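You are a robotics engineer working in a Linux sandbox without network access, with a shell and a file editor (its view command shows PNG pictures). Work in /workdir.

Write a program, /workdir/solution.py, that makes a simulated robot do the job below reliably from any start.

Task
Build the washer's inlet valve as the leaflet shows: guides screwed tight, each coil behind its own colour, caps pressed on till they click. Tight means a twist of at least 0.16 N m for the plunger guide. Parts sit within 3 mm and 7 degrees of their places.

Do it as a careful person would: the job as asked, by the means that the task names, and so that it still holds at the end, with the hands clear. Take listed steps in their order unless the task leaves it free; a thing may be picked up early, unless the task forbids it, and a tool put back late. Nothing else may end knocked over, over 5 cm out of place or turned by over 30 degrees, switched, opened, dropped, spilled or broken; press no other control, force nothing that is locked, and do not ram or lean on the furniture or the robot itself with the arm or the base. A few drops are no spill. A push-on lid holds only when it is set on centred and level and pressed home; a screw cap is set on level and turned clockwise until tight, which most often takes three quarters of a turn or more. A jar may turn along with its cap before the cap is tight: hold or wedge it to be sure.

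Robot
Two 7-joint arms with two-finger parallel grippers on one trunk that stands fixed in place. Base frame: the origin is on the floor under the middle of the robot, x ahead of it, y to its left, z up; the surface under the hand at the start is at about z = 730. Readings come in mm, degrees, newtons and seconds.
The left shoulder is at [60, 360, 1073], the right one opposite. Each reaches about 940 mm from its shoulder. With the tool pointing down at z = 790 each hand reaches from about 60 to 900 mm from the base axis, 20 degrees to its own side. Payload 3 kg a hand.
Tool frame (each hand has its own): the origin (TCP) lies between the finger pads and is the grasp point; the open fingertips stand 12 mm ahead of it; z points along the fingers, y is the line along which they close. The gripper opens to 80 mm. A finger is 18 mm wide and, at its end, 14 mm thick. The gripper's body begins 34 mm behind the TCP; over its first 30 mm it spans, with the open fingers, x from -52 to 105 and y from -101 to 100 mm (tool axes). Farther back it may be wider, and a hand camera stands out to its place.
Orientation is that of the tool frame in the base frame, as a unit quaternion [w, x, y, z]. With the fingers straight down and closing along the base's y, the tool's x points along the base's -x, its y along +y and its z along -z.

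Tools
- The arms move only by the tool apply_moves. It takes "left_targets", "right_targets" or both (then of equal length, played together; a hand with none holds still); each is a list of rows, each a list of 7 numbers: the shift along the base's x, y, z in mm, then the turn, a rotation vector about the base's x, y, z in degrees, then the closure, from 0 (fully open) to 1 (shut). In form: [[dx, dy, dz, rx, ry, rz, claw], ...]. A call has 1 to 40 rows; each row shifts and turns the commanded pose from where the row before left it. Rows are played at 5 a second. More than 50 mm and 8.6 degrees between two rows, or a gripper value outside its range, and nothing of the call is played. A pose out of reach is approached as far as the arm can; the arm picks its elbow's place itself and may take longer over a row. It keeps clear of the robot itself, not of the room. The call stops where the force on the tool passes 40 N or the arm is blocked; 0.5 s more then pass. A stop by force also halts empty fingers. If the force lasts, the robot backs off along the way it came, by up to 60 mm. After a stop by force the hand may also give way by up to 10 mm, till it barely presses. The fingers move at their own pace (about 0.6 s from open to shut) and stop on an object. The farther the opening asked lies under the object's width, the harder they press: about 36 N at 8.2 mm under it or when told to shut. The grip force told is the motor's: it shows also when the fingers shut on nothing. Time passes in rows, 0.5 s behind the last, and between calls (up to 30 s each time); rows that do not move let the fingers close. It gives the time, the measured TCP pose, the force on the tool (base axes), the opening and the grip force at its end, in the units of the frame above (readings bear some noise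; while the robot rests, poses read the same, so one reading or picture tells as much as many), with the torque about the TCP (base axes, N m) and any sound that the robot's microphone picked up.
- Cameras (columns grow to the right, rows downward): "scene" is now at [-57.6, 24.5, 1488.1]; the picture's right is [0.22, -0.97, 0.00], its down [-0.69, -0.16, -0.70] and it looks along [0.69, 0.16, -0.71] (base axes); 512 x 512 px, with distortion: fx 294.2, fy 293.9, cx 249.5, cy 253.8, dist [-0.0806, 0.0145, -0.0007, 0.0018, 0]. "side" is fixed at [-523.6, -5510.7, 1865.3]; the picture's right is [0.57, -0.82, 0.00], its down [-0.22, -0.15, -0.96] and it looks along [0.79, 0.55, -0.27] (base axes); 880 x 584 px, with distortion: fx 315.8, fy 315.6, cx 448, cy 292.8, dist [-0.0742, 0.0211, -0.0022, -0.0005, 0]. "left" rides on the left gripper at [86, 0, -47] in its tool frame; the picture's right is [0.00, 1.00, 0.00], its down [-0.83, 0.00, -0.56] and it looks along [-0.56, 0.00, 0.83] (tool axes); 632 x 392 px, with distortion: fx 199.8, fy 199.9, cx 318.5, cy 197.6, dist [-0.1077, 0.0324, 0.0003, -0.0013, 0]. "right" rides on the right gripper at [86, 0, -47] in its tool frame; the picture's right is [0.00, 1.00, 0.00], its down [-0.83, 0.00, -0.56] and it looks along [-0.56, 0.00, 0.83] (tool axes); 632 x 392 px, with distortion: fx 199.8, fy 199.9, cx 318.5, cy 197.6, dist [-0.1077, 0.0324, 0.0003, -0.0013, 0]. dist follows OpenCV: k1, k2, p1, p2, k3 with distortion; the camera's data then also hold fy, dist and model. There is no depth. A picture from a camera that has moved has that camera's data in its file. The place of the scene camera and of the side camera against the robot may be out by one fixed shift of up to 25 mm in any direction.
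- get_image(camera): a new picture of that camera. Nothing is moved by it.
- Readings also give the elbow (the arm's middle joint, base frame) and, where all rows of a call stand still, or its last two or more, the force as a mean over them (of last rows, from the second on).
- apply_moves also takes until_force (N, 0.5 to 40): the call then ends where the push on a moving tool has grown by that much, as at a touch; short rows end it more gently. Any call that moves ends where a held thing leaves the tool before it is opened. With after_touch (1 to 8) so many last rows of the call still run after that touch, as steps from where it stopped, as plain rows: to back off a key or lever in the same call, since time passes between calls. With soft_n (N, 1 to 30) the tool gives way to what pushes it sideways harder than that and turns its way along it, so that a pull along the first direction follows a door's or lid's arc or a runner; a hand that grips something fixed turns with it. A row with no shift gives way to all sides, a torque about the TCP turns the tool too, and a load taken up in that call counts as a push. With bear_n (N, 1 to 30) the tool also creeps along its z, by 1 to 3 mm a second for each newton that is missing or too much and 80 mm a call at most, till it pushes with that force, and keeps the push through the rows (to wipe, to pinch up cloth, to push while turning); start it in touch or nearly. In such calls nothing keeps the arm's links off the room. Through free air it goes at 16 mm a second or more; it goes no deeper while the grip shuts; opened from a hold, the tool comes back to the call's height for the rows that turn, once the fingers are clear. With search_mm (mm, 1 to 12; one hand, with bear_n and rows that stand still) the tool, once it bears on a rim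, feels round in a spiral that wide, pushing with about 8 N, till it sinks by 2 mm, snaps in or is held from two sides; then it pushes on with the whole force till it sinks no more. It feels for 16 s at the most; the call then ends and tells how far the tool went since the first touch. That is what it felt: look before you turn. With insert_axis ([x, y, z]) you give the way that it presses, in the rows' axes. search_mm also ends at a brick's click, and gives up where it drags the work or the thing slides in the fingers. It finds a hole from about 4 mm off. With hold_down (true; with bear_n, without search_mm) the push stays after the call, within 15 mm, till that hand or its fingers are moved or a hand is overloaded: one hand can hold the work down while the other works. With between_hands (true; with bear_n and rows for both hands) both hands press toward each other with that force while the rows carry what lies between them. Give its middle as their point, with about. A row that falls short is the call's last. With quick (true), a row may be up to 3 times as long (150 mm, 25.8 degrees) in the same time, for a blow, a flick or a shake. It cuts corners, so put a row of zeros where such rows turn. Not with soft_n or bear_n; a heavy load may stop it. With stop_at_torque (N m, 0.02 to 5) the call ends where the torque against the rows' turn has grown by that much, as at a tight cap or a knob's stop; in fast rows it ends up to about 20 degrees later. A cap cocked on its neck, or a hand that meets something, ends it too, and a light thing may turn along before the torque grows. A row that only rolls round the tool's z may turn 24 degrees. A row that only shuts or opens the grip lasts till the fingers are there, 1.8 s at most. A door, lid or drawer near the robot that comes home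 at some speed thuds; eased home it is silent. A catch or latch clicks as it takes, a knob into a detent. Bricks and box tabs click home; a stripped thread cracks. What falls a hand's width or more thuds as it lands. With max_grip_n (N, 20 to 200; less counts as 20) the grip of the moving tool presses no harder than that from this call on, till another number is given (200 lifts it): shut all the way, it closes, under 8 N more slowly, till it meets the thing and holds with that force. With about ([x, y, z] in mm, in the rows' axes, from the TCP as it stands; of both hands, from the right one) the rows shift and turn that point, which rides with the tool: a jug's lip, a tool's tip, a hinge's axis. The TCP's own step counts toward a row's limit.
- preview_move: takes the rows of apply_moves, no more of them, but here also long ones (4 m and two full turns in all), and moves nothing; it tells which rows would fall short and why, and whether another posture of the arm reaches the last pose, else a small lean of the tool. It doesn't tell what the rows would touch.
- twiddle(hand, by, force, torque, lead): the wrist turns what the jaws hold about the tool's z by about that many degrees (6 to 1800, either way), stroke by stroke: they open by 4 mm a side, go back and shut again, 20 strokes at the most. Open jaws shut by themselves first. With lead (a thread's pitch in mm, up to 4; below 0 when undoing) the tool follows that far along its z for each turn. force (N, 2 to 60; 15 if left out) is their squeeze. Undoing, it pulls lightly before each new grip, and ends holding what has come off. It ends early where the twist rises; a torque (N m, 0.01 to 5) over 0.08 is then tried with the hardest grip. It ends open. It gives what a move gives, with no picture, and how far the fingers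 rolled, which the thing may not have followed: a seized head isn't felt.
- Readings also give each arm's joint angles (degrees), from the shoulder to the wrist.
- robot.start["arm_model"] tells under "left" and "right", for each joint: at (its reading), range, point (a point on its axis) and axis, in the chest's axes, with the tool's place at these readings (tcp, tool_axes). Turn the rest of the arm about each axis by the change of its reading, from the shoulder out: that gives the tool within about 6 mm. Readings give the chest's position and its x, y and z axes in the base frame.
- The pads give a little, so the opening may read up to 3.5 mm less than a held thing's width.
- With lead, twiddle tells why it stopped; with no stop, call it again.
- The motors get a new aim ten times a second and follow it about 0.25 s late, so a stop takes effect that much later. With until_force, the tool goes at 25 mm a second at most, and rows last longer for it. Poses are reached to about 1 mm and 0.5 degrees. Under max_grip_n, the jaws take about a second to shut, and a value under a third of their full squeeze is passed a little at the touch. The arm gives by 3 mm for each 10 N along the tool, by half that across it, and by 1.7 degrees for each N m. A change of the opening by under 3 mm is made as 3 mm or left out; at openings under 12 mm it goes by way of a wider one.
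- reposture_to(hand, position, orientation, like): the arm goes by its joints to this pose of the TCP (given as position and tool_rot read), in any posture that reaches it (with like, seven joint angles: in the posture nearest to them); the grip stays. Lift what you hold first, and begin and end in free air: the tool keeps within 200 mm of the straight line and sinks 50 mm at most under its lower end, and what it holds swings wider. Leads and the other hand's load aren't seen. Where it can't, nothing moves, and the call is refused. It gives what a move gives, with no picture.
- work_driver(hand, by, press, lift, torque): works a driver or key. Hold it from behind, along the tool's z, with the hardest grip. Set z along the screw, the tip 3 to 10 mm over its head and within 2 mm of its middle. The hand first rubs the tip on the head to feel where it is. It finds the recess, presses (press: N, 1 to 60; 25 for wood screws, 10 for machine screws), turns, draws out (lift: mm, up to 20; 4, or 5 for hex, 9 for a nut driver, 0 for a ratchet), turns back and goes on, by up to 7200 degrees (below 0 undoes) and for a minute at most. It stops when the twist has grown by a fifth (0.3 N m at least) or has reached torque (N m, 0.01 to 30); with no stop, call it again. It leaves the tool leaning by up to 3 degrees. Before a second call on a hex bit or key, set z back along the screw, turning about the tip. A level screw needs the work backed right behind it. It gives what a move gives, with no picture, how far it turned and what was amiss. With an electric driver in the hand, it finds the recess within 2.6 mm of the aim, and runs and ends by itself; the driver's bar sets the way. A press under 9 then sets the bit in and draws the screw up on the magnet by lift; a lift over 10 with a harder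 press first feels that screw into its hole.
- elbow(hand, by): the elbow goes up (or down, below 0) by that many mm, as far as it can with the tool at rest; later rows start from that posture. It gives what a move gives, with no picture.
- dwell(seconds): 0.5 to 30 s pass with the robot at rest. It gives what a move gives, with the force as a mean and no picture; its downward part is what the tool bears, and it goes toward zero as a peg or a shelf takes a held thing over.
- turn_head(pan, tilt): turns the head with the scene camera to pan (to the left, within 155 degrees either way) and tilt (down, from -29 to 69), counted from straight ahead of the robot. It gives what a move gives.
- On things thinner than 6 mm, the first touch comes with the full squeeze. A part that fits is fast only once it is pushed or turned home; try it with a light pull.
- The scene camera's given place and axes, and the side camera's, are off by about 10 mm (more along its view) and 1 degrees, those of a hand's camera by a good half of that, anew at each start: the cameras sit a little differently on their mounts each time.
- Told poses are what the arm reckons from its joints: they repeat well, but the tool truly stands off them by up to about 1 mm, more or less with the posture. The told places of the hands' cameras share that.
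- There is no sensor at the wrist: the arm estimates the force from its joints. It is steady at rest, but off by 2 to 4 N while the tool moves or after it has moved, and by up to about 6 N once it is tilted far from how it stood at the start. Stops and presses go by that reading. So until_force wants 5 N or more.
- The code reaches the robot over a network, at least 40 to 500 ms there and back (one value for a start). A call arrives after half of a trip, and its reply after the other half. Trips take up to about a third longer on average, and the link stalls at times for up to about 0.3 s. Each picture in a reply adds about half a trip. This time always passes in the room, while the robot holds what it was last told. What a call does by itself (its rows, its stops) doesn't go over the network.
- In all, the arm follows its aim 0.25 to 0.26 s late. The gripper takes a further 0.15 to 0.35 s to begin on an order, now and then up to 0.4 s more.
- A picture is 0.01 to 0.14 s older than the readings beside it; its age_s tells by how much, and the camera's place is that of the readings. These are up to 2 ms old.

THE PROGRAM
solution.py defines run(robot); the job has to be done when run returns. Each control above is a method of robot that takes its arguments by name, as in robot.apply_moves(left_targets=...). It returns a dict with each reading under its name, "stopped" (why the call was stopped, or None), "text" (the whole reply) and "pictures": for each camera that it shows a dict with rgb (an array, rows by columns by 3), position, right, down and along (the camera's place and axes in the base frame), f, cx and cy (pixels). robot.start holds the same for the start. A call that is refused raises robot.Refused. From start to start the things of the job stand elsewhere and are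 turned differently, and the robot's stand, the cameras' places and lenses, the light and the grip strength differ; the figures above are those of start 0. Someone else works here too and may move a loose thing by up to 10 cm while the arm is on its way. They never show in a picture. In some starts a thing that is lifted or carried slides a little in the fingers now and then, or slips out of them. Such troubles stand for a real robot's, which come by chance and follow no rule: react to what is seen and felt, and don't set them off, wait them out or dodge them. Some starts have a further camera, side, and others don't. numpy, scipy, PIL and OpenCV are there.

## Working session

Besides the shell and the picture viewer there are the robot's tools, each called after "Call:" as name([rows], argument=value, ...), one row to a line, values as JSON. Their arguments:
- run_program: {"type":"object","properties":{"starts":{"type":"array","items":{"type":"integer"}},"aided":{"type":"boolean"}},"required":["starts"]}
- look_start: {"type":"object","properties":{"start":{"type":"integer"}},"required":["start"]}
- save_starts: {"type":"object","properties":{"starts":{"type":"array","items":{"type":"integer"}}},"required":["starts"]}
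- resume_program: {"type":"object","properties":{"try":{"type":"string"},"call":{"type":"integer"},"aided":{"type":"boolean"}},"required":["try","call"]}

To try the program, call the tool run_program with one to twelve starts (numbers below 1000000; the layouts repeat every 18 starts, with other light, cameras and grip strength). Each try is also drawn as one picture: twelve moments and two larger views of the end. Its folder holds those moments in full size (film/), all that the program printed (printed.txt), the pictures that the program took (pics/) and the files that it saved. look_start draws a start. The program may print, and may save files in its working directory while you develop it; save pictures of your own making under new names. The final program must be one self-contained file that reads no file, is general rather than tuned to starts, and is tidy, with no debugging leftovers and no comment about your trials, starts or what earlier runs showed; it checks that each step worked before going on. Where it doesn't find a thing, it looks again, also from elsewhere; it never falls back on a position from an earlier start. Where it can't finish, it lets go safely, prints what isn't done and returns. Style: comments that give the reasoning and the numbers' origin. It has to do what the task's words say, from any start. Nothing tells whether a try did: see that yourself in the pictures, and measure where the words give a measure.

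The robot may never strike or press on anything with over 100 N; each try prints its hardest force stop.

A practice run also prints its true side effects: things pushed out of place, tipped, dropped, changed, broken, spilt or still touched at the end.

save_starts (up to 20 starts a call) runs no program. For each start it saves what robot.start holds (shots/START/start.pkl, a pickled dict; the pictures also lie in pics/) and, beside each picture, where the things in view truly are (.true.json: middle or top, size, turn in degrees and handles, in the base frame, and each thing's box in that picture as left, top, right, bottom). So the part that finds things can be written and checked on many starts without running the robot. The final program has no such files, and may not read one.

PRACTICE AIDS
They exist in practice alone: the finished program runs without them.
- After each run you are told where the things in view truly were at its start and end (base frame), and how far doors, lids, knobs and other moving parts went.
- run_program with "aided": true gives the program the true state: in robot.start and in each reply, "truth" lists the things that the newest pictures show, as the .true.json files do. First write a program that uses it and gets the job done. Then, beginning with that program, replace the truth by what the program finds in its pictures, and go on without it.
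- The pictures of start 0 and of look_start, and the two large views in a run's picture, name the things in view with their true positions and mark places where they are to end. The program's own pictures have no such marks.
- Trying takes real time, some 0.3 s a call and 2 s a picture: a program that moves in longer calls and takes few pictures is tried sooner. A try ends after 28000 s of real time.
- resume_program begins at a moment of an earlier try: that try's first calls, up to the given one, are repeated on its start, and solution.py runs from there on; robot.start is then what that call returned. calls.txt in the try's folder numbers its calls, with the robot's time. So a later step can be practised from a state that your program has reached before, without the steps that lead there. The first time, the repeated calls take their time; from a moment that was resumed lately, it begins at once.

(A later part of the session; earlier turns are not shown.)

```bash
cd /workdir && cat src/a_geometry.py src/b_hand.py
```

```text
import cv2
import numpy as np
from scipy.spatial.transform import Rotation

UP = np.array([0.0, 0.0, 1.0])
FINGERS_DOWN = np.diag([-1.0, 1.0, -1.0])


def turn(x=0.0, y=0.0, z=0.0):
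    """Matrix of a rotation vector in degrees."""
    return cv2.Rodrigues(np.radians([x, y, z]))[0]


def unit(v):
    return v / (np.linalg.norm(v, axis=-1, keepdims=True) + 1e-12)


def wrap(angle):
    return (angle + 180.0) % 360.0 - 180.0


def heading(v):
    return float(np.degrees(np.arctan2(v[1], v[0])))


def axes_along(axis):
    """Axes whose z is the given one, reached from upright by the shortest turn."""
    tip = np.degrees(np.arccos(np.clip(axis[2], -1, 1)))
    return turn(*(tip * turn(z=heading(axis))[:, 1]))


class Solid:
    """A box (three half sizes) or a cylinder along its z (radius, half height)."""

    def __init__(self, centre, half, axes=np.eye(3)):
        self.centre, self.half, self.axes = np.array(centre, float), np.array(half, float), axes

    def moved(self, origin, axes):
        return Solid(origin + axes @ self.centre, self.half, axes @ self.axes)

    def distance(self, points):
        """Distance of points from the surface, below 0 inside."""
        p = np.abs((points - self.centre) @ self.axes)
        if len(self.half) == 2:
            p = np.stack([np.hypot(p[..., 0], p[..., 1]), p[..., 2]], -1)
        p = p - self.half
        return np.linalg.norm(np.maximum(p, 0), axis=-1) + np.minimum(p.max(-1), 0)

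    def points(self, step):
        """Points all over the surface."""
        def span(half):
            return np.linspace(-half, half, int(2 * half / step) + 2)
        if len(self.half) == 3:
            p = np.stack(np.meshgrid(*map(span, self.half)), -1).reshape(-1, 3)
            p = p[np.isclose(np.abs(p), self.half).any(1)]
        else:
            p = np.vstack([ring(self.half[0], z, step)[:, :3] for z in span(self.half[1])])
        return self.centre + p @ self.axes.T

    def hides(self, points, eye, shrink=0.3):
        """Whether the sight lines pass through it; shrunk, so that its own outline stays seen."""
        p, d = (points - self.centre) @ self.axes, (eye - points) @ self.axes + 1e-9
        half = self.half - shrink
        flat = slice(0, 3) if len(half) == 3 else slice(-1, None)
        a, b = (-half[flat] - p[:, flat]) / d[:, flat], (half[flat] - p[:, flat]) / d[:, flat]
        first = np.maximum(np.minimum(a, b).max(1), 0)
        last = np.minimum(np.maximum(a, b).min(1), 1)
        if len(half) == 3:
            return first < last
        p, d = p[:, :2], d[:, :2]
        nearest = np.clip(-(p * d).sum(1) / (d * d).sum(1), first, last)
        return (first < last) & (np.linalg.norm(p + nearest[:, None] * d, axis=1) < half[0])


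def box(x0, x1, y0, y1, z0, z1):
    low, high = np.array([x0, y0, z0], float), np.array([x1, y1, z1], float)
    return Solid((low + high) / 2, np.abs(high - low) / 2)


def cylinder(radius, z0, z1, x=0.0, y=0.0):
    return Solid((x, y, (z0 + z1) / 2), (radius, (z1 - z0) / 2))


def hidden(points, eye, solids):
    covered = np.zeros(len(points), bool)
    for solid in solids:
        covered |= solid.hides(points, eye)
    return covered


# An outline is an array of rows: a point on an edge, then the edge's direction there.

def line(a, b, step):
    a, b = np.array(a, float), np.array(b, float)
    n = max(2, int(np.linalg.norm(b - a) / step))
    share = (np.arange(n) + 0.8) / (n + 0.6)
    return np.c_[a + share[:, None] * (b - a), np.tile(unit(b - a), (n, 1))]


def ring(radius, z, step, x=0.0, y=0.0):
    t = np.linspace(0, 2 * np.pi, max(10, int(2 * np.pi * radius / step)), endpoint=False)
    c, s = np.cos(t), np.sin(t)
    return np.c_[x + radius * c, y + radius * s, z + 0 * t, -s, c, 0 * t]


def rectangle(x0, x1, y0, y1, z, step):
    corners = [(x0, y0, z), (x1, y0, z), (x1, y1, z), (x0, y1, z)]
    return np.vstack([line(corners[i - 1], corners[i], step) for i in range(4)])


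def placed(outline, origin, axes):
    return np.c_[origin + outline[:, :3] @ axes.T, outline[:, 3:] @ axes.T]


class Failed(Exception):
    """A step didn't work; the caller may look again and try once more."""


# A pose is [x, y, z, yaw, pitch]. The jaws always close along a level line, so that they keep an
# upright part upright. At yaw 0 the camera is on the robot's side; pitch above 0 raises it.

def tool_axes(pose):
    return turn(z=pose[3]) @ turn(y=pose[4]) @ FINGERS_DOWN


def raised(pose, by):
    return pose + [0, 0, by, 0, 0]


def between(a, b, step=40.0, turn_step=8.0):
    """Poses from a (left out) to b, within a row's limits of 50 mm and 8.6 degrees."""
    d = np.subtract(b, a)
    n = int(np.ceil(max(np.linalg.norm(d[:3]) / step, np.hypot(*d[3:]) / turn_step, 1e-6)))
    return [a + d * (i + 1) / n for i in range(n)]


class Hand:
    """One arm with its gripper and camera."""

    # From arm_model: the wrist lies 207 mm behind the TCP and 88 mm aside, and upper arm plus
    # forearm stretch to 719 mm.
    WRIST_BEHIND, WRIST_ASIDE, STRETCH = 207.0, 88.0, 712.0

    def __init__(self, robot, side):
        self.robot, self.side = robot, side
        self.sign = 1 if side == "left" else -1
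        arm = robot.start["arm_model"][side]
        self.shoulder = np.add(robot.start["chest position"], arm["point"][0])
        self.roll_range = np.sort(self.sign * np.array(arm["range"][6]))
        # The camera in the tool frame, as the task gives it; calibration corrects both.
        self.eye = np.array([86.0, 0.0, -47.0])
        self.eye_axes = np.array([[0, -0.827, -0.562], [1, 0, 0], [0, -0.562, 0.827]])
        self.opening = 80.0
        self.read(robot.start)
        self.aim = self.position, self.axes

    def read(self, reply):
        self.reply = reply
        self.position = np.array(reply[self.side + "_position"], float)
        w, x, y, z = reply[self.side + "_tool_rot"]
        self.axes = Rotation.from_quat([x, y, z, w]).as_matrix()
        self.gap = reply[self.side + "_finger_gap"]
        # The last joint tells which of the equal yaws, 360 degrees apart, the wrist is wound to.
        wound = self.bearing(self.position) + self.sign * reply[self.side + "_joint angles"][6]
        yaw = wound + wrap(heading(self.axes[:, 1]) - 90 - wound)
        fingers = turn(z=-yaw) @ self.axes[:, 2]
        self.pose = np.r_[self.position, yaw, np.degrees(np.arctan2(-fingers[0], -fingers[2]))]

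    def bearing(self, point):
        return heading(point[:2] - self.shoulder[:2])

    def stretch(self, pose):
        """Distance from the shoulder to the wrist, with the wrist set off toward the shoulder."""
        fingers = tool_axes(pose)[:, 2]
        arm = pose[:3] - self.WRIST_BEHIND * fingers - self.shoulder
        along = arm @ fingers
        return np.hypot(along, np.linalg.norm(arm - along * fingers) - self.WRIST_ASIDE)

    def may_reach(self, pose):
        """A quick estimate; 25 degrees of the last joint are left for the elbow's drift."""
        roll = pose[3] - self.bearing(pose)
        return (self.stretch(pose) < self.STRETCH
                and self.roll_range[0] + 25 < roll < self.roll_range[1] - 25)

    def drawn_in(self, pose):
        """The pose, moved toward the shoulder until the arm is no longer stretched."""
        pose = np.array(pose, float)
        while self.stretch(pose) > self.STRETCH - 15:
            pose[:2] += 5 * unit(self.shoulder[:2] - pose[:2])
        return pose

    def rows(self, poses):
        (position, axes), rows = self.aim, []
        for pose in poses:
            spin = Rotation.from_matrix(tool_axes(pose) @ axes.T).as_rotvec(degrees=True)
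            rows.append([*map(float, np.r_[pose[:3] - position, spin]), 1 - self.opening / 80])
            position, axes = pose[:3], tool_axes(pose)
        return {self.side + "_targets": rows}

    def play(self, poses, **options):
        """Rows add to the last commanded pose, around which the arm settles within 0.5 mm.

        So the reading only slowly corrects the aim, unless the arm has clearly ended elsewhere.
        """
        self.read(self.robot.apply_moves(**self.rows(poses), **options))
        trust = 1.0 if self.reply["stopped"] or self.miss(poses[-1]) > 1.5 else 0.3
        aim = poses[-1] + trust * (self.pose - poses[-1])
        slip = Rotation.from_matrix(self.axes @ tool_axes(poses[-1]).T).as_rotvec(degrees=True)
        self.aim = aim[:3], turn(*trust * slip) @ tool_axes(poses[-1])
        return self.reply

    def miss(self, pose):
        """How far the tool is from a pose; a degree counts as a millimetre."""
        return np.linalg.norm(self.pose - pose)

    def go(self, *stops, step=40.0):
        """Moves through the given poses and checks that the last one is reached."""
        poses = [self.pose]
        for stop in stops:
            poses += between(poses[-1], stop, step)
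        for i in range(1, len(poses), 38):
            stretch = poses[i:i + 38]
            stopped = self.play(stretch + stretch[-1:])["stopped"]
            if not stopped and 3 < self.miss(stretch[-1]) < 8:
                stopped = self.play(stretch[-1:] * 2)["stopped"]
            if stopped or self.miss(stretch[-1]) > 3:
                raise Failed(f"the {self.side} hand didn't arrive ({stopped or 'out of reach'})")

    def jaws(self, opening, **options):
        self.opening = float(np.clip(opening, 0, 80))
        self.play([self.pose] * 3, **options)

    def look(self):
        return View(self, self.robot.get_image(camera=self.side)["pictures"][self.side])
```

```bash
cd /workdir && cat src/c_view.py src/d_bench.py
```

```text
def sample(image, pixels):
    """The image between its pixels, at an array of (column, row) of any shape."""
    flat = pixels.reshape(-1, 2).astype(np.float32)
    grid = np.pad(flat, ((0, -len(flat) % 512 or 512), (0, 0))).reshape(-1, 512, 2)
    values = cv2.remap(image, grid, None, cv2.INTER_LINEAR)
    return values.reshape(-1, *image.shape[2:])[:len(flat)].reshape(
        pixels.shape[:-1] + image.shape[2:])


class View:
    """A hand camera's picture. Its place follows from the tool's, through the calibrated mount."""

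    def __init__(self, hand, picture):
        self.hand, self.position, self.axes, self.gap = hand, hand.position, hand.axes, hand.gap
        self.focus = np.float32([picture["f"], picture["fy"]])
        self.middle = np.float32([picture["cx"], picture["cy"]])
        self.dist = np.float32(picture["dist"])
        self.rgb = cv2.GaussianBlur(picture["rgb"].astype(np.float32), (0, 0), 0.6)
        self.size = np.array(self.rgb.shape[1::-1])
        # In logarithms, shadows and colour casts only add a constant.
        self.tone = np.log(self.rgb + 12)
        # Edge direction as a doubled angle, since steel may be darker or brighter than its
        # ground; the length levels off at 1 above 4 % contrast a pixel, clear of wood grain.
        soft = cv2.GaussianBlur(self.tone, (0, 0), 0.6)
        gx, gy = (cv2.Sobel(soft, -1, *order, scale=1 / 8) for order in ((1, 0), (0, 1)))
        power = (gx * gx + gy * gy).mean(2) + 0.04 ** 2
        self.edges = np.dstack([(gx * gx - gy * gy).mean(2), 2 * (gx * gy).mean(2)])
        self.edges /= power[..., None]

    @property
    def eye(self):
        return self.position + self.axes @ self.hand.eye

    def local(self, origin, axes):
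        """A frame, told in the camera's axes."""
        camera = self.axes @ self.hand.eye_axes
        return camera.T @ (origin - self.eye), camera.T @ axes

    def lens(self, points):
        """Pixels of points in the camera's axes, by OpenCV's model; far outside if unseen."""
        k1, k2, p1, p2, _ = self.dist
        depth = np.maximum(points[..., 2], 1e-3)
        x, y = np.clip(points[..., 0] / depth, -3, 3), np.clip(points[..., 1] / depth, -3, 3)
        r = x * x + y * y
        bend = 1 + r * (k1 + k2 * r) + 2 * (p1 * y + p2 * x)
        return np.stack([x * bend + p2 * r, y * bend + p1 * r], -1) * self.focus + self.middle

    def pixels(self, points):
        return self.lens((points - self.eye) @ (self.axes @ self.hand.eye_axes))

    def inside(self, pixels):
        return ((pixels > 4) & (pixels < self.size - 5)).all(-1)

    def shows(self, points, solids=()):
        """Whether points lie in the picture, and neither behind the hand nor behind solids."""
        own = hidden((points - self.position) @ self.axes, self.hand.eye, gripper(self.gap))
        return self.inside(self.pixels(points)) & ~own & ~hidden(points, self.eye, solids)

    def seen(self, outline, solids=()):
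        return outline[self.shows(outline[:, :3], solids)]

    def trace(self, outline, origin, axes):
        """Pixels of an outline whose frame is given in the camera's axes, and its normals."""
        seen = placed(outline, origin, axes)
        pixels = self.lens(seen[:, :3])
        along = unit(self.lens(seen[:, :3] + 0.1 * seen[:, 3:]) - pixels)
        return pixels, along[:, ::-1] * [-1, 1]

    def agreement(self, outline, shifts=np.zeros((1, 3))):
        """For each shift and outline point: 1 on an edge that runs along, -1 across, 0 on none."""
        origin, axes = self.local(np.zeros(3), np.eye(3))
        nx, ny = self.trace(outline, origin, axes)[1].T
        points = np.float32(origin + outline[:, :3] @ axes.T) + np.float32(shifts @ axes.T)[:, None]
        edges = sample(self.edges, self.lens(points))
        return edges[..., 0] * (nx * nx - ny * ny) + edges[..., 1] * 2 * nx * ny

    def nearest_edges(self, pixels, normals, reach):
        """Shift along each normal to the strongest edge near by, and a weight for it."""
        shifts = np.arange(-reach - 0.75, reach + 0.76, 0.25)
        across = pixels[:, None] + shifts[:, None] * normals[:, None]
        along = normals[:, None, ::-1] * [-1, 1]
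        colour = sum(sample(self.rgb, across + k * along) for k in (-1, 0, 1)) / 3
        slope = np.linalg.norm(colour[:, 4:] - colour[:, :-4], axis=2)
        before, here, after = slope[:, :-2], slope[:, 1:-1], slope[:, 2:]
        shifts = shifts[3:-3]
        peaks = here * (here >= before) * (here > after)
        best = np.arange(len(peaks)), np.argmax(peaks * np.exp(-(shifts / reach) ** 2), 1)
        bow = np.minimum(before[best] - 2 * here[best] + after[best], -1e-6)
        shift = shifts[best[1]] + 0.125 * np.clip((before[best] - after[best]) / bow, -1, 1)
        contrast = peaks[best] / (colour.mean((1, 2)) + 30)
        return shift, contrast ** 2 / (contrast ** 2 + 0.08 ** 2)


def fit_edges(sights, spreads, reaches):
    """Small corrections that lay outlines on the pictures' edges, by robust Gauss-Newton steps.

    A sight is (view, outline, frame); frame(corrections) is the outline's frame in the camera's
    axes. spreads are the corrections' expected sizes, reaches the search widths in pixels.
    """
    x = np.zeros(len(spreads))
    stiffness = np.diag(1 / np.square(spreads))
    for reach in reaches:
        slopes, shifts, weights = [np.zeros((0, len(x)))], [[]], [[]]
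        for view, outline, frame in sights:
            if len(outline):
                pixels, normals = view.trace(outline, *frame(x))
                shift, weight = view.nearest_edges(pixels, normals, reach)
                moved = [view.lens(placed(outline, *frame(x + 0.01 * e))[:, :3]) - pixels
                         for e in np.eye(len(x))]
                slopes.append((np.array(moved) * normals).sum(2).T / 0.01)
                shifts.append(shift)
                weights.append(weight)
        slopes, shifts, weights = map(np.concatenate, (slopes, shifts, weights))
        step = np.zeros(len(x))
        for width in (0.6 * reach, 0.4 * reach, 0.3 * reach, 0.3 * reach):
            trusted = slopes.T * weights / (1 + ((shifts - slopes @ step) / width) ** 2)
            step = np.linalg.solve(trusted @ slopes + stiffness, trusted @ shifts - stiffness @ x)
        x += step
    return x


def grid(*ranges):
    """All points of a grid; each range is (first, last, step)."""
    lines = [np.arange(first, last + step / 2, step) for first, last, step in ranges]
    return np.stack(np.meshgrid(*lines, indexing="ij"), -1).reshape(-1, len(ranges))


# The hand in the tool frame. The task gives the fingers' size and the body's span; the rest is
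# measured in the hand camera's own pictures.
TIP = 12.4


def fingers(gap):
    return [box(-wide, wide, s * (gap / 2 + inner), s * (gap / 2 + outer), back, front)
            for s in (-1, 1) for wide, inner, outer, back, front in (
                (9, 0, 14.5, -7, TIP), (10, 7, 23, -20, -7), (12, 7, 29, -34, -20))]


def gripper(gap):
    """What the hand's own camera sees of it."""
    return fingers(gap) + [box(-20, 20, -102, 102, -60, -34)]


def pad_outline(gap):
    """The fingertips' edges on the camera's side; the black pad ends 9.3 mm from its face."""
    edges = []
    for s in (-1, 1):
        y = s * (gap / 2 + np.array([2.5, 7, 9.3, 14.2]))
        edges += [line((9, y[0], 8.6), (9, y[3], 8.6), 1.5),
                  line((9, y[0], -6.7), (9, y[2], -6.7), 1.5),
                  line((-8.1, y[0], -6.7), (-8.1, y[1], -6.7), 1.2),
                  line((9, y[2], 8), (9, y[2], -6), 1.5), line((9, y[3], 8), (9, y[3], -6), 2.5)]
    return np.vstack(edges)


# The bench, measured in pictures. Its frame lies on the board under the middle seat, with x from
# the inlet toward the seats. The leaflet puts each coil behind the label of its colour.
SEATS = {"red": 64.0, "blue": 0.0, "yellow": -64.0}
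INLET = -58.0
TABLE, PLATE, BLOCK = -10.0, 8.0, 30.0
VALVE = ([box(-96, 40, -100, 100, 0, PLATE), box(-21.6, 21.6, -87.6, 87.6, 0, BLOCK),
          box(-46, 0, -12, 12, 0, BLOCK - 2), cylinder(15, 0, 42, INLET)]
         + [cylinder(16, 0, 38, 0, y) for y in SEATS.values()]
         + [box(0, 48, y - 7, y + 7, PLATE, 26) for y in SEATS.values()])
BOARD = box(-241, 99, -330, 330, TABLE, 0)
RACK = box(-215, -97, 136, 164, 0, 12.5)
VALVE_OUTLINE = np.vstack(
    [rectangle(-96, 40, -100, 100, PLATE, 7), rectangle(-21.6, 21.6, -87.6, 87.6, BLOCK, 4),
     ring(10.7, 42.4, 3, INLET)]
    + [rectangle(-92, -77.8, y - 21, y + 21, PLATE + 1, 4.5) for y in SEATS.values()])


class Bench:
    """Where the board with the valve body stands."""

    def __init__(self, origin, yaw):
        self.origin, self.yaw = np.array(origin, float), yaw

    @property
    def axes(self):
        return turn(z=self.yaw)

    def at(self, x, y, z=0.0):
        return self.origin + self.axes @ [x, y, z]

    def local(self, points):
        return (points - self.origin) @ self.axes

    def placed(self, solids):
        return [solid.moved(self.origin, self.axes) for solid in solids]

    def ground(self, points):
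        """Height of what a loose part would rest on: table, board, rack or base plate."""
        p = self.local(points)
        height = np.full(p.shape[:-1], TABLE)
        for solid in (BOARD, RACK, VALVE[0]):
            over = (np.abs(p - solid.centre) < solid.half)[..., :2].all(-1)
            height[over] = solid.centre[2] + solid.half[2]
        return self.origin[2] + height


def find_bench(views, board_height):
    """Looks for the valve's three coloured labels on their grey plate, in plan views of 2 mm cells."""
    labels = np.full((18, 106, 3), (200, 150, 90), np.float32)
    labels[5:, 3:103] = 90, 98, 115
    for y, colour in zip(SEATS.values(), ((215, 70, 65), (70, 115, 190), (215, 200, 80))):
        labels[7:14, int(y / 2) + 43:int(y / 2) + 64] = colour
    labels = np.log(cv2.GaussianBlur(labels, (0, 0), 0.8) + 12)
    corner = np.array([-105, -105, PLATE])
    cells = grid((200, 1000, 2), (-600, 600, 2), (board_height + PLATE,) * 2 + (1,))
    best, bench = 0.6, None
    for view in views:
        for yaw in range(-40, 41, 5):
            points = cells.reshape(401, 601, 3) @ turn(z=yaw).T
            pixels = view.pixels(points)
            plan = sample(view.tone, np.clip(pixels, 0, view.size - 1))
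            plan -= 0.7 * plan.mean(2, keepdims=True)
            likeness = cv2.matchTemplate(
                plan, labels - 0.7 * labels.mean(2, keepdims=True), cv2.TM_CCOEFF_NORMED)
            likeness *= view.inside(pixels)[9:-8, 53:-52]
            if likeness.max() > best:
                best = likeness.max()
                found = points[np.unravel_index(likeness.argmax(), likeness.shape)]
                bench = Bench(found - turn(z=yaw) @ corner, yaw)
    DEBUG["likeness"] = best
    return bench


def centre_on_pads(hand, views):
    """Shifts the camera's mount until the fingertips are seen where they are."""
    shifts = grid((-16, 16, 0.8), (-16, 16, 0.8), (-28, 28, 1.6)) @ hand.eye_axes.T
    score = sum(v.agreement(placed(pad_outline(v.gap)[::2], v.position, v.axes),
                            -shifts @ v.axes.T).mean(1) for v in views)
    hand.eye = hand.eye + shifts[score.argmax()]


def valve_agreement(bench, views, shifts=np.zeros((1, 3))):
    outline = placed(VALVE_OUTLINE[::5], bench.origin, bench.axes)
    return np.hstack([v.agreement(v.seen(outline, bench.placed(VALVE)), shifts)
                      for v in views]).mean(1)


def centre_on_valve(bench, views):
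    """Covers the error of an uncalibrated camera: some 20 mm and a few degrees."""
    shifts = grid((-24, 24, 2), (-24, 24, 2), (-12, 12, 2))
    yaws = bench.yaw + np.arange(-4, 5, 2)
    scores = np.array([valve_agreement(Bench(bench.origin, y), views, shifts) for y in yaws])
    i, j = np.unravel_index(scores.argmax(), scores.shape)
    bench.origin, bench.yaw = bench.origin + shifts[j], yaws[i]


def calibrate(bench, hands, views):
    """Fits the bench's place and both cameras' mounts to the valve's and fingertips' edges."""
    def frame(view, origin, axes, on_bench):
        origin, axes = view.local(origin, axes)
        first = 4 + 6 * hands.index(view.hand)

        def corrected(x):
            shift, spin = (x[:3], x[3]) if on_bench else (np.zeros(3), 0)
            back = turn(*x[first + 3:first + 6]).T
            return back @ (origin + axes @ shift - x[first:first + 3]), back @ axes @ turn(z=spin)
        return corrected

    for reaches in ((5, 4, 3), (2, 1.5)):
        sights = []
        for view in views:
            points = placed(VALVE_OUTLINE, bench.origin, bench.axes)[:, :3]
            near = np.linalg.norm(points - view.eye, axis=1) < 330
            outline = VALVE_OUTLINE[near & view.shows(points, bench.placed(VALVE))]
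            sights += [(view, outline, frame(view, bench.origin, bench.axes, True)),
                       (view, pad_outline(view.gap), frame(view, view.position, view.axes, False))]
        x = fit_edges(sights, [5, 5, 5, 2] + [3, 3, 3, 1, 1, 1] * len(hands), reaches)
        bench.origin, bench.yaw = bench.at(*x[:3]), bench.yaw + x[3]
        for hand, fix in zip(hands, x[4:].reshape(-1, 6)):
            hand.eye = hand.eye + hand.eye_axes @ fix[:3]
            hand.eye_axes = hand.eye_axes @ turn(*fix[3:])
```

```bash
cd /workdir && cat src/e_parts.py src/f_search.py
```

```text
class Kind:
    """A part's shape: cylinders (radius, from, to) and sharp rims (radius, height) over its foot."""

    def __init__(self, name, height, cylinders, rims, paints, tilts=(90,)):
        self.name, self.height, self.paints, self.tilts = name, height, paints, tilts
        self.cylinders = np.array(cylinders, float) - [0, height / 2, height / 2]
        self.radius = self.cylinders[:, 0].max()
        self.size = np.hypot(self.radius, height / 2)
        self.solids = [cylinder(*c) for c in self.cylinders]
        self.rims = np.vstack([ring(r, z - height / 2, 2.0) for r, z in rims])
        self.painted = self.cylinders[-1] if name == "filter" else self.cylinders[
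            np.argmax(self.cylinders[:, 0] * np.diff(self.cylinders[:, 1:])[:, 0])]
        # For the search: 36 outline points for each elevation of the eye, which lies toward x.
        outlines = [self.outline(200 * turn(y=-e)[:, 0]) for e in np.linspace(-89, 89, 31)]
        self.outlines = np.float32([o[np.linspace(0, len(o) - 1, 36).astype(int)] for o in outlines])

    def outline(self, eye):
        """The rims and the cylinders' contours that this eye can see."""
        edges = [self.rims]
        for radius, low, high in self.cylinders:
            if np.hypot(*eye[:2]) > radius + 5:
                graze = np.degrees(np.arccos(radius / np.hypot(*eye[:2])))
                for angle in np.radians(heading(eye) + np.array([-graze, graze])):
                    x, y = radius * np.cos(angle), radius * np.sin(angle)
                    edges.append(line((x, y, low), (x, y, high), 2.0))
        edges = np.vstack(edges)
        return edges[~hidden(edges[:, :3], eye, self.solids)]

    def rest_height(self, tilt):
        """Height of the middle over the lowest point."""
        radius, ends = self.cylinders[:, :1], self.cylinders[:, 1:]
        return np.max(radius * np.sin(np.radians(tilt)) - ends * np.cos(np.radians(tilt)))


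# Paints against the board's wood, in logarithms: red/green, blue/green and brightness, then how
# far each varies with the light.
PAINTS = {"black": ((-0.03, 0.10, -1.50), (0.18, 0.25, 0.40)),
          "plain": ((-0.03, 0.05, -0.30), (0.22, 0.35, 0.75)),
          "green": ((-0.42, -0.22, -0.80), (0.22, 0.30, 0.80)),
          "orange": ((0.42, -0.42, -0.60), (0.18, 0.30, 0.70)),
          "red": ((0.63, -0.05, -1.10), (0.22, 0.22, 0.60)),
          "blue": ((-0.20, 0.50, -0.95), (0.20, 0.22, 0.50)),
          "yellow": ((0.11, -0.82, -0.80), (0.15, 0.28, 0.60))}

# Sizes as the edges show in pictures. Tilts are the ways to lie: the diaphragm rests on flange and
# neck, 13 degrees past level, or leans on an edge.
DIAPHRAGM = Kind("diaphragm", 22, [(12.3, 0.3, 3.3), (8.2, 3.3, 22)],
                 [(12.3, 0.3), (12.3, 3.3), (8.1, 22)], ["black"], (35, 103, 180))
PLUNGER = Kind("plunger", 36, [(4.85, 0.3, 35.7)], [(4.5, 0.3), (4.5, 35.7)], ["plain"])
GUIDE = Kind("guide", 62, [(19.6, 0, 27.3), (8.4, 27.3, 61)],
             [(19.6, 0), (17, 0), (19.6, 27.3), (8.4, 27.3), (7.1, 62.2)], ["plain"])
COIL = Kind("coil", 26, [(17.7, 0, 26)], [(17.7, 0), (8.8, 0), (17.7, 26), (8.8, 26)], list(SEATS))
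CAP = Kind("cap", 13, [(11.9, 0.3, 12.8)], [(11.9, 0.3), (9, 0.3), (11.4, 13)], ["green"],
           (35, 90, 180))
FILTER = Kind("filter", 44, [(9.8, 0.7, 26.5), (6.5, 26.5, 43.7)],
              [(9.7, 0.7), (9.9, 23.4), (9.9, 26.5), (6.5, 43.7)], ["orange"])


class Part:
    def __init__(self, kind, centre, axis=UP):
        self.kind, self.centre, self.axis = kind, np.array(centre, float), np.array(axis, float)
        self.axes = axes_along(self.axis)
        self.tilt = float(np.degrees(np.arccos(np.clip(self.axis[2], -1, 1))))
        self.solids = [solid.moved(self.centre, self.axes) for solid in kind.solids]

    def at(self, height):
        """The point of the axis so high over the foot."""
        return self.centre + (height - self.kind.height / 2) * self.axis

    def outline(self, eye):
        return placed(self.kind.outline((eye - self.centre) @ self.axes), self.centre, self.axes)

    def overlaps(self, other):
        if np.linalg.norm(self.centre - other.centre) > self.kind.size + other.kind.size:
            return False
        points = np.vstack([self.centre] + [solid.points(5) for solid in self.solids])
        return min(solid.distance(points).min() for solid in other.solids) < -2.5


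# The leaflet is an A3 sheet that leans back by 30 degrees. Its frame lies in the middle of its
# lower edge, with x up the sheet and z out of its face.
SHEET = (0, 297, -210, 210)


class Leaflet:
    def __init__(self, origin, yaw):
        self.origin, self.axes = origin, turn(z=yaw) @ turn(y=-60)
        self.yaw = yaw
        # 6 mm larger all round for the error of the fit, and deep enough to cover its prop.
        self.solid = box(-20, 306, -216, 216, -90, 3).moved(self.origin, self.axes)

    def outline(self, step):
        return placed(rectangle(*SHEET, 0, step), self.origin, self.axes)


def find_leaflet(bench, views):
    """Searches behind the board for the sheet's lower edge and its two sides."""
    best, leaflet = -1.0, None
    shifts = grid((104, 330, 2), (-400, 400, 10), (TABLE + 3,) * 2 + (1,)) @ bench.axes.T
    for yaws in (np.arange(-30, 31, 1.5), np.arange(-1, 1.1, 0.5)):
        base = leaflet or Leaflet(bench.origin, bench.yaw)
        for yaw in base.yaw + yaws:
            lower = Leaflet(base.origin, yaw)
            outline = placed(np.vstack([line((0, -210, 0), (0, 210, 0), 40)] + [
                line((0, y, 0), (120, y, 0), 30) for y in (-210, 210)]), lower.origin, lower.axes)
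            score = sum(v.agreement(outline, shifts).mean(1) for v in views) / len(views)
            if score.max() > best:
                best, leaflet = score.max(), Leaflet(base.origin + shifts[score.argmax()], yaw)
        shifts = grid((-4, 4, 1), (-30, 30, 1.5), (0, 0, 1)) @ turn(z=leaflet.yaw).T
    DEBUG["leaflet"] = best
    return leaflet


FIXED_EDGES = np.vstack(
    [rectangle(*(s.centre[:2, None] + s.half[:2, None] * [-1, 1]).ravel(), z, 1.5)
     for s in (BOARD, RACK, VALVE[0]) for z in s.centre[2] + s.half[2] * np.array([-1, 1])])
FIXED_MARKS = ([box(-238, -220, -62, 62, 0, 1)]
               + [box(-92, -78, y - 21, y + 21, PLATE, PLATE + 1) for y in SEATS.values()]
               + [cylinder(5.4, 12, 12.5, x, 150) for x in (-111, -156, -201)])


class Evidence:
    """A view in which the edges of things already known count neither for nor against a part."""

    def __init__(self, view, bench, leaflet, known):
        self.view = view
        self.free = np.zeros(view.size[::-1], np.uint8)
        self.free[4:-4, 4:-4] = 1
        edges = placed(FIXED_EDGES, bench.origin, bench.axes)
        edges = view.seen(edges, bench.placed([BOARD, RACK, VALVE[0]]))
        for pixel in np.int32(view.pixels(edges[:, :3]) + 0.5):
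            cv2.circle(self.free, tuple(pixel), 2, 0, -1)
        self.blank(view.pixels(leaflet.outline(10)[:, :3]))
        self.cover([s.moved(view.position, view.axes) for s in gripper(view.gap)]
                   + bench.placed(VALVE[1:] + FIXED_MARKS) + known)
        cells = bench.origin + grid((-220, 80, 20), (-310, 310, 20), (0, 0, 1)) @ bench.axes.T
        cells = view.pixels(cells)
        self.wood = np.median(sample(view.tone, cells[sample(self.free, cells) > 0]), axis=0)

    def blank(self, pixels):
        corners = [np.int32(np.clip(pixels, -2000, 2000) * 8)]
        cv2.fillPoly(self.free, corners, 0, shift=3)
        cv2.polylines(self.free, corners, True, 0, 3, shift=3)

    def cover(self, solids):
        for solid in solids:
            pixels = np.float32(self.view.pixels(solid.points(8)))
            if self.view.inside(pixels).any():
                self.blank(cv2.convexHull(pixels)[:, 0])
        self.sharp = np.dstack([self.view.edges, np.ones_like(self.free)]) * self.free[..., None]
        self.soft = cv2.GaussianBlur(self.sharp, (0, 0), 1.3)

    def paint(self, pixels, names):
        """How well the colours at these pixels suit each of the paints, from 0 to 1."""
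        red, green, blue = np.moveaxis(sample(self.view.tone, pixels) - self.wood, -1, 0)
        colour = np.stack([red - green, blue - green, (red + green + blue) / 3], -1)
        return np.stack([np.exp(-0.5 * np.square((colour - PAINTS[n][0]) / PAINTS[n][1]).sum(-1))
                         for n in names], -1)


def weigh(kind, centres, axes, evidence, soft=False):
    """Scores many guesses at a part: how its outline meets edges, and how its paints suit.

    Near views count most. A third of a view's worth of doubt is added, so that a guess that is
    hardly seen can't score high.
    """
    edges, seen = np.zeros(len(centres)), np.full(len(centres), 0.3)
    paints, coated = np.zeros((len(centres), len(kind.paints))), np.full(len(centres), 0.05)
    radius, low, high = kind.painted
    side = np.float32([(radius * np.cos(a), radius * np.sin(a), low + h * (high - low))
                       for a in (-0.6, 0.6) for h in (0.3, 0.6)])
    for e in evidence:
        origin, camera = e.view.local(np.zeros(3), np.eye(3))
        middles = np.float32(origin + centres @ camera.T)
        distance = np.linalg.norm(middles, axis=1)
        use = np.flatnonzero(e.view.inside(e.view.lens(middles)) & (distance < 420))
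        middles, weight = middles[use, None], np.minimum(250 / distance[use], 1.6) ** 2
        up, sight = np.float32(axes[use] @ camera.T), -unit(middles[:, 0])
        rise = np.clip((sight * up).sum(1), -1, 1)
        toward = unit(sight - rise[:, None] * up)
        frames = np.stack([toward, np.cross(up, toward), up], 1)
        outline = kind.outlines[np.int32(15.5 + np.arcsin(rise) * 30 / np.pi)]
        points = middles + outline[..., :3] @ frames
        pixels = e.view.lens(points)
        ax, ay = np.moveaxis(unit(e.view.lens(points + outline[..., 3:] @ frames) - pixels), -1, 0)
        found = sample(e.soft if soft else e.sharp, pixels)
        edges[use] += weight * (found[..., 0] * (ay * ay - ax * ax) - found[..., 1] * 2 * ax * ay).mean(1)
        seen[use] += weight * found[..., 2].mean(1)
        pixels = e.view.lens(middles + side @ frames)
        counts = sample(e.soft, pixels)[..., 2] * (weight * (1 - rise ** 2))[:, None] / len(side)
        paints[use] += (e.paint(pixels, kind.paints) * counts[..., None]).sum(1)
        coated[use] += counts.sum(1)
    return edges / seen, paints / coated[:, None]


def merit(edges, paints):
    return edges * np.minimum(0.4 + 1.5 * paints.max(-1), 1)


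def fit_part(part, views, solids, spreads, reaches=(3, 2, 1.5)):
    """Lays a part's outline on the edges; spreads free its shift along, and turn about, x, y, z."""
    free = np.flatnonzero(spreads)

    def moved(x):
        change = np.zeros(6)
        change[free] = x
        return part.centre + change[:3], turn(*change[3:])

    sights = []
    for view in views:
        outline = view.seen(part.outline(view.eye), solids)
        outline[:, :3] -= part.centre
        sights.append((view, outline, lambda x, view=view: view.local(*moved(x))))
    centre, spin = moved(fit_edges(sights, np.take(spreads, free), reaches))
    return Part(part.kind, centre, spin @ part.axis)


def busy_cells(cells, evidence):
    """Those cells that have an unexplained edge within 7 pixels in most views."""
    busy, seen = np.zeros(len(cells)), np.full(len(cells), 0.2)
    for e in evidence:
        strength = cv2.dilate(np.hypot(e.soft[..., 0], e.soft[..., 1]), np.ones((15, 15)))
        pixels = e.view.pixels(cells + 8 * UP)
        weight = np.minimum(250 / np.linalg.norm(cells - e.view.eye, axis=1), 1.6) ** 4
        weight *= sample(e.soft, pixels)[:, 2]
        busy += weight * sample(strength, pixels)
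        seen += weight
    return cells[busy / seen > 0.3]


def guesses(kind, tilt, cells, evidence, count):
    """The best few distinct places and headings for a part that rests at this tilt."""
    headings = [0] if tilt % 180 == 0 else range(0, 180 if kind in (PLUNGER, COIL) else 360, 15)
    axes = np.array([turn(z=h) @ turn(y=tilt) @ UP for h in headings])
    centres = np.repeat(cells + kind.rest_height(tilt) * UP, len(axes), axis=0)
    axes = np.tile(axes, (len(cells), 1))
    score = np.concatenate([merit(*weigh(kind, centres[i:i + 5000], axes[i:i + 5000], evidence, True))
                            for i in range(0, len(centres) + 1, 5000)])
    for _ in range(count):
        if len(score) and score.max() > 0.12:
            best = score.argmax()
            score[np.linalg.norm(centres - centres[best], axis=1) < kind.size] = 0
            yield Part(kind, centres[best], axes[best])


def find_parts(wanted, cells, bench, evidence, known):
    """Finds the wanted kinds over the cells: standing ones first, the surest first.

    Each find is blanked out, so that a guide's tube isn't also taken for a plunger.
    """
    wanted, found, pool = list(wanted), [], []
    for upright, needed in ((True, 0.55), (False, 0.3)):
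        cells = busy_cells(cells, evidence)
        for kind in dict.fromkeys(wanted):
            for tilt in [0] if upright else kind.tilts:
                for part in guesses(kind, tilt, cells, evidence, wanted.count(kind) + 3):
                    views = [e.view for e in evidence if np.linalg.norm(e.view.eye - part.centre) < 380]
                    spreads = (3, 3, 0, 0, 0, 0) if tilt % 180 == 0 else (3, 3, 1, 3, 3, 8)
                    pool.append(fit_part(part, views, known, spreads))
        while True:
            pool = [p for p in pool if p.kind in wanted and not any(p.overlaps(f) for f in found)]
            for part in pool:
                edges, paints = weigh(part.kind, part.centre[None], part.axis[None], evidence)
                part.score, part.paint = merit(edges, paints)[0], part.kind.paints[paints.argmax()]
                part.dbg = edges[0], paints.max()
            pool.sort(key=lambda p: -p.score * p.kind.size ** 0.25)
            best = next((p for p in pool if p.score > needed), None)
            if not best:
                break
            best.rival = max([p.score for p in pool if p is not best and p.overlaps(best)] + [0])
            found.append(best)
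            wanted.remove(best.kind)
            for e in evidence:
                e.cover(best.solids)
    DEBUG["pool"] = pool
    return found
```

```bash
cd /workdir && cat lib.py dv.py tmp/det.py tmp/body_collect.py pr.sh sheet.py
```

```text
import glob,pickle,types,time,sys
DEBUG={}
exec(''.join(open(f).read() for f in sorted(glob.glob('/workdir/src/*.py'))))
from dv import data,show
STARTS=[0,1,2]+list(range(21,36))
class FakeRobot:
    def __init__(s,start): s.start=start
def mkview(hand,v):
    hand.position,hand.axes,hand.gap=v['position'],v['axes'],v['gap'];w=View(hand,v['pic']);w.raw=v['pic']['rgb'];w.tag=v.get('tag');w.truth=v.get('truth');return w
def load(n,cal=None):
    d=data(n);H={s:Hand(FakeRobot(d['start']),s) for s in('left','right')}
    S=[]
    for s,h in H.items(): w=View(h,d['start']['pictures'][s]);w.raw=d['start']['pictures'][s]['rgb'];S.append(w)
    V=[mkview(H[v['side']],v) for v in d['views']]
    if cal:
        for s,h in H.items(): h.eye,h.eye_axes=cal[n][s][:2]
    return d,H,S,V
def draw(view,pix,crop=None,k=2.,cols=None):
    x0,y0,x1,y1=crop or (0,0,*view.size)
    x0,y0,x1,y1=map(int,(x0,y0,x1,y1))
    im=cv2.warpAffine(view.raw,np.float32([[k,0,(.5-x0)*k-.5],[0,k,(.5-y0)*k-.5]]),(int((x1-x0)*k),int((y1-y0)*k)),flags=cv2.INTER_CUBIC)
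    for i,u in enumerate(pix): cv2.circle(im,tuple(np.round(((u-[x0,y0]+.5)*k-.5)*16).astype(int)),8,(0,255,0) if cols is None else cols[i],-1,shift=4)
    return im
def kind_of(name):
    for k,K in (('cap',CAP),('guide',GUIDE),('plunger',PLUNGER),('coil',COIL),('filter',FILTER),('diaphragm',DIAPHRAGM)):
        if k in name: return K
def truths(V):
    T={}
    for v in V:
        for t in [t for t in v.truth or [] if kind_of(t['name'])]: T[(t['name'],tuple(np.round(np.array(t['centre'])/1)))]=t
    return list(T.values())
def true_part(t):
    K=kind_of(t['name']);c=np.array(t['centre'],float)
    if K is COIL: c=c-2.5*turn(z=t['yaw'])[:,1]
    return Part(K,c)
CAL=pickle.load(open('/workdir/tmp/cal1.pkl','rb'))
def scene(n):
    d,H,S,V=load(n,CAL);return Bench(*CAL[n]['bench']),V,truths(V)
import pickle,glob,numpy as np,cv2,sheet
np.set_printoptions(precision=2,suppress=True,linewidth=200)
def data(n): return pickle.load(open(sorted(glob.glob(f'runs/*_start{n}/data.pkl'))[-1],'rb'))
def show(ims,cols,out='tmp/a.png'): sheet.sheet([np.ascontiguousarray(i[:,:,::-1]) if i.ndim==3 else cv2.cvtColor(i,cv2.COLOR_GRAY2BGR) for i in ims],cols,out)
import sys;sys.path.insert(0,'.')
from lib import *
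sub=eval(sys.argv[1])
for n in map(int,sys.argv[2:]):
    b,V,T=scene(n);V=[V[i] for i in sub]+[V[i+11] for i in sub];t0=time.time()
    L=find_leaflet(b,[v for v in V if v.tag=='survey']);t1=time.time()
    E=[Evidence(v,b,L,[]) for v in V];t2=time.time()
    cells=b.origin+grid((-268,220,3),(-500,500,3),(0,0,1))@b.axes.T;cells[:,2]=b.ground(cells)
    F=find_parts([DIAPHRAGM,PLUNGER,GUIDE,COIL,CAP]*3+[FILTER],cells,b,E,b.placed(VALVE+[BOARD,RACK]));t3=time.time()
    s=f'{n} leaflet {b.local(L.origin)[:2].round()} {L.yaw:.1f} {DEBUG["leaflet"]:.2f} t {np.diff([t0,t1,t2,t3]).round(1)} '
    sc={}
    for t in T:
        p=true_part(t);m=[f for f in F if f.kind is p.kind and np.linalg.norm(f.centre-p.centre)<6]
        if not m: s+=f'\n   MISS {t["name"]} {b.local(p.centre).round()} {t["tilt"]}';continue
        f=m[0];F.remove(f);err=np.linalg.norm(f.centre-p.centre);sc.setdefault(p.kind.name[:3],[]).append(f.score)
        if err>1.6 or t['tilt']>3 or f.tilt>3 or f.rival>f.score-.1 or (p.kind is COIL and f.paint not in t['name']): s+=f'\n   {t["name"]} err {f.centre-p.centre} tilt {t["tilt"]} {f.tilt:.0f} yaw {t["yaw"]} {heading(f.axis):.0f} sc {f.score:.2f} {np.array(f.dbg)} rival {f.rival:.2f}'
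    for f in F: s+=f'\n   FALSE {f.kind.name} {b.local(f.centre).round()} {f.tilt:.0f} {f.score:.2f} {np.array(f.dbg)}'
    print(s,'\n  ',{k:round(float(min(v)),2) for k,v in sc.items()},flush=True)
import pickle,time
np.set_printoptions(precision=2,suppress=True,linewidth=200)
class View:
    def __init__(s,hand,pic): s.d=dict(side=hand.side,pic=pic,position=hand.position,axes=hand.axes,gap=hand.gap,pose=hand.pose,q=hand.reply[hand.side+'_joint angles'])
def run(robot):
    H={s:Hand(robot,s) for s in('left','right')}
    tr=robot.start['truth']
    caps=np.array([t['centre'] for t in tr if 'cap' in t['name']])
    best=None
    for x in range(590,800,50):
        for y in range(-70,140,50):
            e=sum(min(np.linalg.norm(caps[:,:2]-[x-95,y-222+k],axis=1).min(),25) for k in(-62,0,62))
            if best is None or e<best[0]: best=(e,x,y)
    V=np.array([best[1],best[2],770.]);print('valve',V)
    out=[];res=[];truth={}
    def snap(h,tag):
        o=robot.get_image(camera=h.side);v=View(h,o['pictures'][h.side]).d;v['tag']=tag;v['truth']=o.get('truth');out.append(v)
        v['want']=pose;res.append(h.pose-pose)
    park=lambda h:np.array([380,h.sign*450,1050,0,0.])
    H['right'].go(raised(H['right'].pose,1050-H['right'].pose[2]),park(H['right']))
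    for h in H.values():
        az=h.bearing(V)
        for dy,pitch,dist,gap in((0,0,230,80),(-60,0,190,55),(60,0,190,30),(0,-18,190,12),(0,22,190,80)):
            pose=np.array([0,0,0,az+dy,pitch]);R=tool_axes(pose)
            d=unit(h.eye_axes@[0,-.22,1])
            pose[:3]=V+[-25,0,0]-R@(h.eye+dist*d);pose=h.drawn_in(pose)
            h.opening=gap
            try: h.go(pose)
            except Failed as e: print(e,h.reply['text'][-300:])
            snap(h,'cal')
        for x,y in((-170,90),(-80,90),(10,90),(10,290),(-80,290),(-170,290)):
            pose=h.drawn_in([V[0]+x,V[1]+h.sign*y,935,0,0])
            try: h.go(pose)
            except Failed as e: print(e,h.reply['text'][-300:])
            snap(h,'survey')
        h.go(park(h))
    print(np.mean(res,0),np.std(res,0))
    pickle.dump(dict(views=out,valve=V,start=robot.start),open('data.pkl','wb'))
#!/bin/bash
sed -e 's/stopped in row [0-9]* ([a-z]* hand): //; s/the force on the tool changed by.* got/TOUCH/; s/(the readings.*one//' $1/printed.txt
import sys,pickle,cv2,numpy as np
def getim(f):
    if f.endswith('.pkl'):
        o=pickle.load(open(f,'rb')); p=list(o['pictures'].values())[0] if 'pictures' in o else o
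        return np.ascontiguousarray(p['rgb'][:,:,::-1])
    return cv2.imread(f)
def sheet(ims,cols,out):
    h=max(i.shape[0] for i in ims);w=max(i.shape[1] for i in ims)
    ims=[cv2.copyMakeBorder(i,0,h-i.shape[0],0,w-i.shape[1],0) for i in ims]
    while len(ims)%cols: ims.append(np.zeros_like(ims[0]))
    cv2.imwrite(out,np.vstack([np.hstack(ims[i:i+cols]) for i in range(0,len(ims),cols)]))
if __name__=='__main__':
    out,cols,sc,crop=sys.argv[1],int(sys.argv[2]),float(sys.argv[3]),sys.argv[4]
    ims=[]
    for f in sys.argv[5:]:
        im=getim(f)
        if crop.rstrip('r') not in('-',''):
            a,b,c,d=map(int,crop.rstrip('r').split(','));im=im[b:d,a:c]
        if crop.endswith('r'): im=im[::-1,::-1]
        im=cv2.resize(im,None,fx=sc,fy=sc,interpolation=cv2.INTER_CUBIC if sc>=1 else cv2.INTER_AREA)
        cv2.putText(im,f.split('/')[-1][:-4],(3,14),0,0.5,(0,255,255),1);ims.append(im)
    sheet(ims,cols,out)
```

View /workdir/start0/pics/000_right.png

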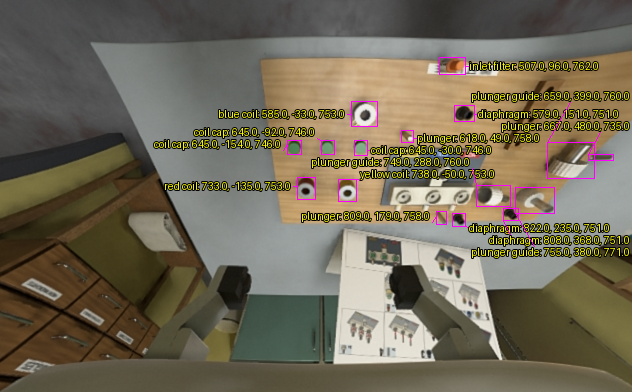

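```bash
cd /workdir && python3 tmp/det.py "[1,2,5,7,8,10]" 22 23 24 25 29 30 31 33 34 35 2>&1 | cut -c1-170
```

```text
22 leaflet [156. -63.] 3.4 0.56 t [ 2.   0.2 22.1] 
   diaphragm err [ 0.59 -0.79  1.2 ] tilt 42 37 yaw -127.0 96 sc 0.51 [0.51 0.45] rival 0.25
   inlet filter err [-0.27  0.67  0.05] tilt 90 90 yaw 0.0 -90 sc 0.49 [0.49 0.86] rival 0.29
   plunger guide err [ 0.26 -0.17  1.55] tilt 90 91 yaw -153.0 -154 sc 0.50 [0.5  0.51] rival 0.36 
   {'dia': 0.51, 'plu': 0.51, 'coi': 0.74, 'fil': 0.49, 'gui': 0.5, 'cap': 0.71}
23 leaflet [166.   9.] 5.6 0.56 t [ 2.1  0.2 14. ] 
   MISS diaphragm [-229.   35.   11.] 0
   plunger guide err [ 0.1  -0.43  0.41] tilt 90 91 yaw 155.0 154 sc 0.53 [0.53 0.57] rival 0.00 
   {'plu': 0.63, 'coi': 0.7, 'dia': 0.73, 'fil': 0.61, 'gui': 0.53, 'cap': 0.72}
24 leaflet [155.  57.] 2.0 0.56 t [ 2.3  0.2 10.3] 
   diaphragm err [ 0.54  0.03 -0.31] tilt 0 0 yaw 97.0 0 sc 0.49 [0.49 0.53] rival 0.40 
   {'dia': 0.49, 'plu': 0.61, 'coi': 0.73, 'fil': 0.56, 'gui': 0.67, 'cap': 0.71}
25 leaflet [163.  20.] -4.1 0.64 t [ 2.3  0.2 12.3] 
   MISS plunger [-228.  309.   18.] 0
   plunger guide err [-0.24 -0.4   1.28] tilt 90 91 yaw -17.0 -17 sc 0.57 [0.57 0.61] rival 0.28
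   FALSE plunger [-101.  255.    5.] 89 0.45 [0.45 0.64] 
   {'dia': 0.69, 'plu': 0.64, 'coi': 0.74, 'fil': 0.55, 'gui': 0.57, 'cap': 0.73}
29 leaflet [146. -18.] 0.0 0.53 t [2.4 0.2 8.7] 
   plunger guide err [-0.33  0.78  0.64] tilt 90 91 yaw -84.0 -85 sc 0.55 [0.55 0.49] rival 0.00 
   {'dia': 0.62, 'plu': 0.57, 'coi': 0.73, 'fil': 0.58, 'gui': 0.55, 'cap': 0.72}
30 leaflet [148. -41.] 5.0 0.53 t [2.3 0.2 6. ]  
   {'dia': 0.62, 'plu': 0.53, 'coi': 0.72, 'fil': 0.64, 'gui': 0.59, 'cap': 0.72}
31 leaflet [156.  83.] 3.9 0.60 t [ 2.3  0.2 15.1] 
   plunger guide err [ 0.4  -0.15  0.58] tilt 90 91 yaw -172.0 -172 sc 0.50 [0.5 0.5] rival 0.00 
   {'dia': 0.66, 'plu': 0.53, 'coi': 0.71, 'fil': 0.5, 'gui': 0.5, 'cap': 0.71}
33 leaflet [137.  37.] -1.0 0.52 t [ 2.6  0.2 15.6] 
   diaphragm err [0.16 0.68 0.06] tilt 103 106 yaw 165.0 87 sc 0.58 [0.58 0.54] rival 0.45
   plunger guide err [-0.46 -0.93  1.21] tilt 90 89 yaw -179.0 -179 sc 0.51 [0.51 0.6 ] rival 0.00 
   {'dia': 0.58, 'plu': 0.56, 'coi': 0.71, 'fil': 0.65, 'gui': 0.51, 'cap': 0.71}
34 leaflet [134.  29.] -3.0 0.62 t [ 2.4  0.2 11.4] 
   plunger guide err [-0.17  0.04  1.08] tilt 90 90 yaw -143.0 -144 sc 0.51 [0.51 0.58] rival 0.00 
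   {'dia': 0.67, 'plu': 0.54, 'coi': 0.74, 'fil': 0.64, 'gui': 0.51, 'cap': 0.71}
35 leaflet [173. -15.] -7.0 0.56 t [2.6 0.2 6.1]  
   {'dia': 0.72, 'plu': 0.45, 'coi': 0.72, 'fil': 0.61, 'gui': 0.64, 'cap': 0.7}
```

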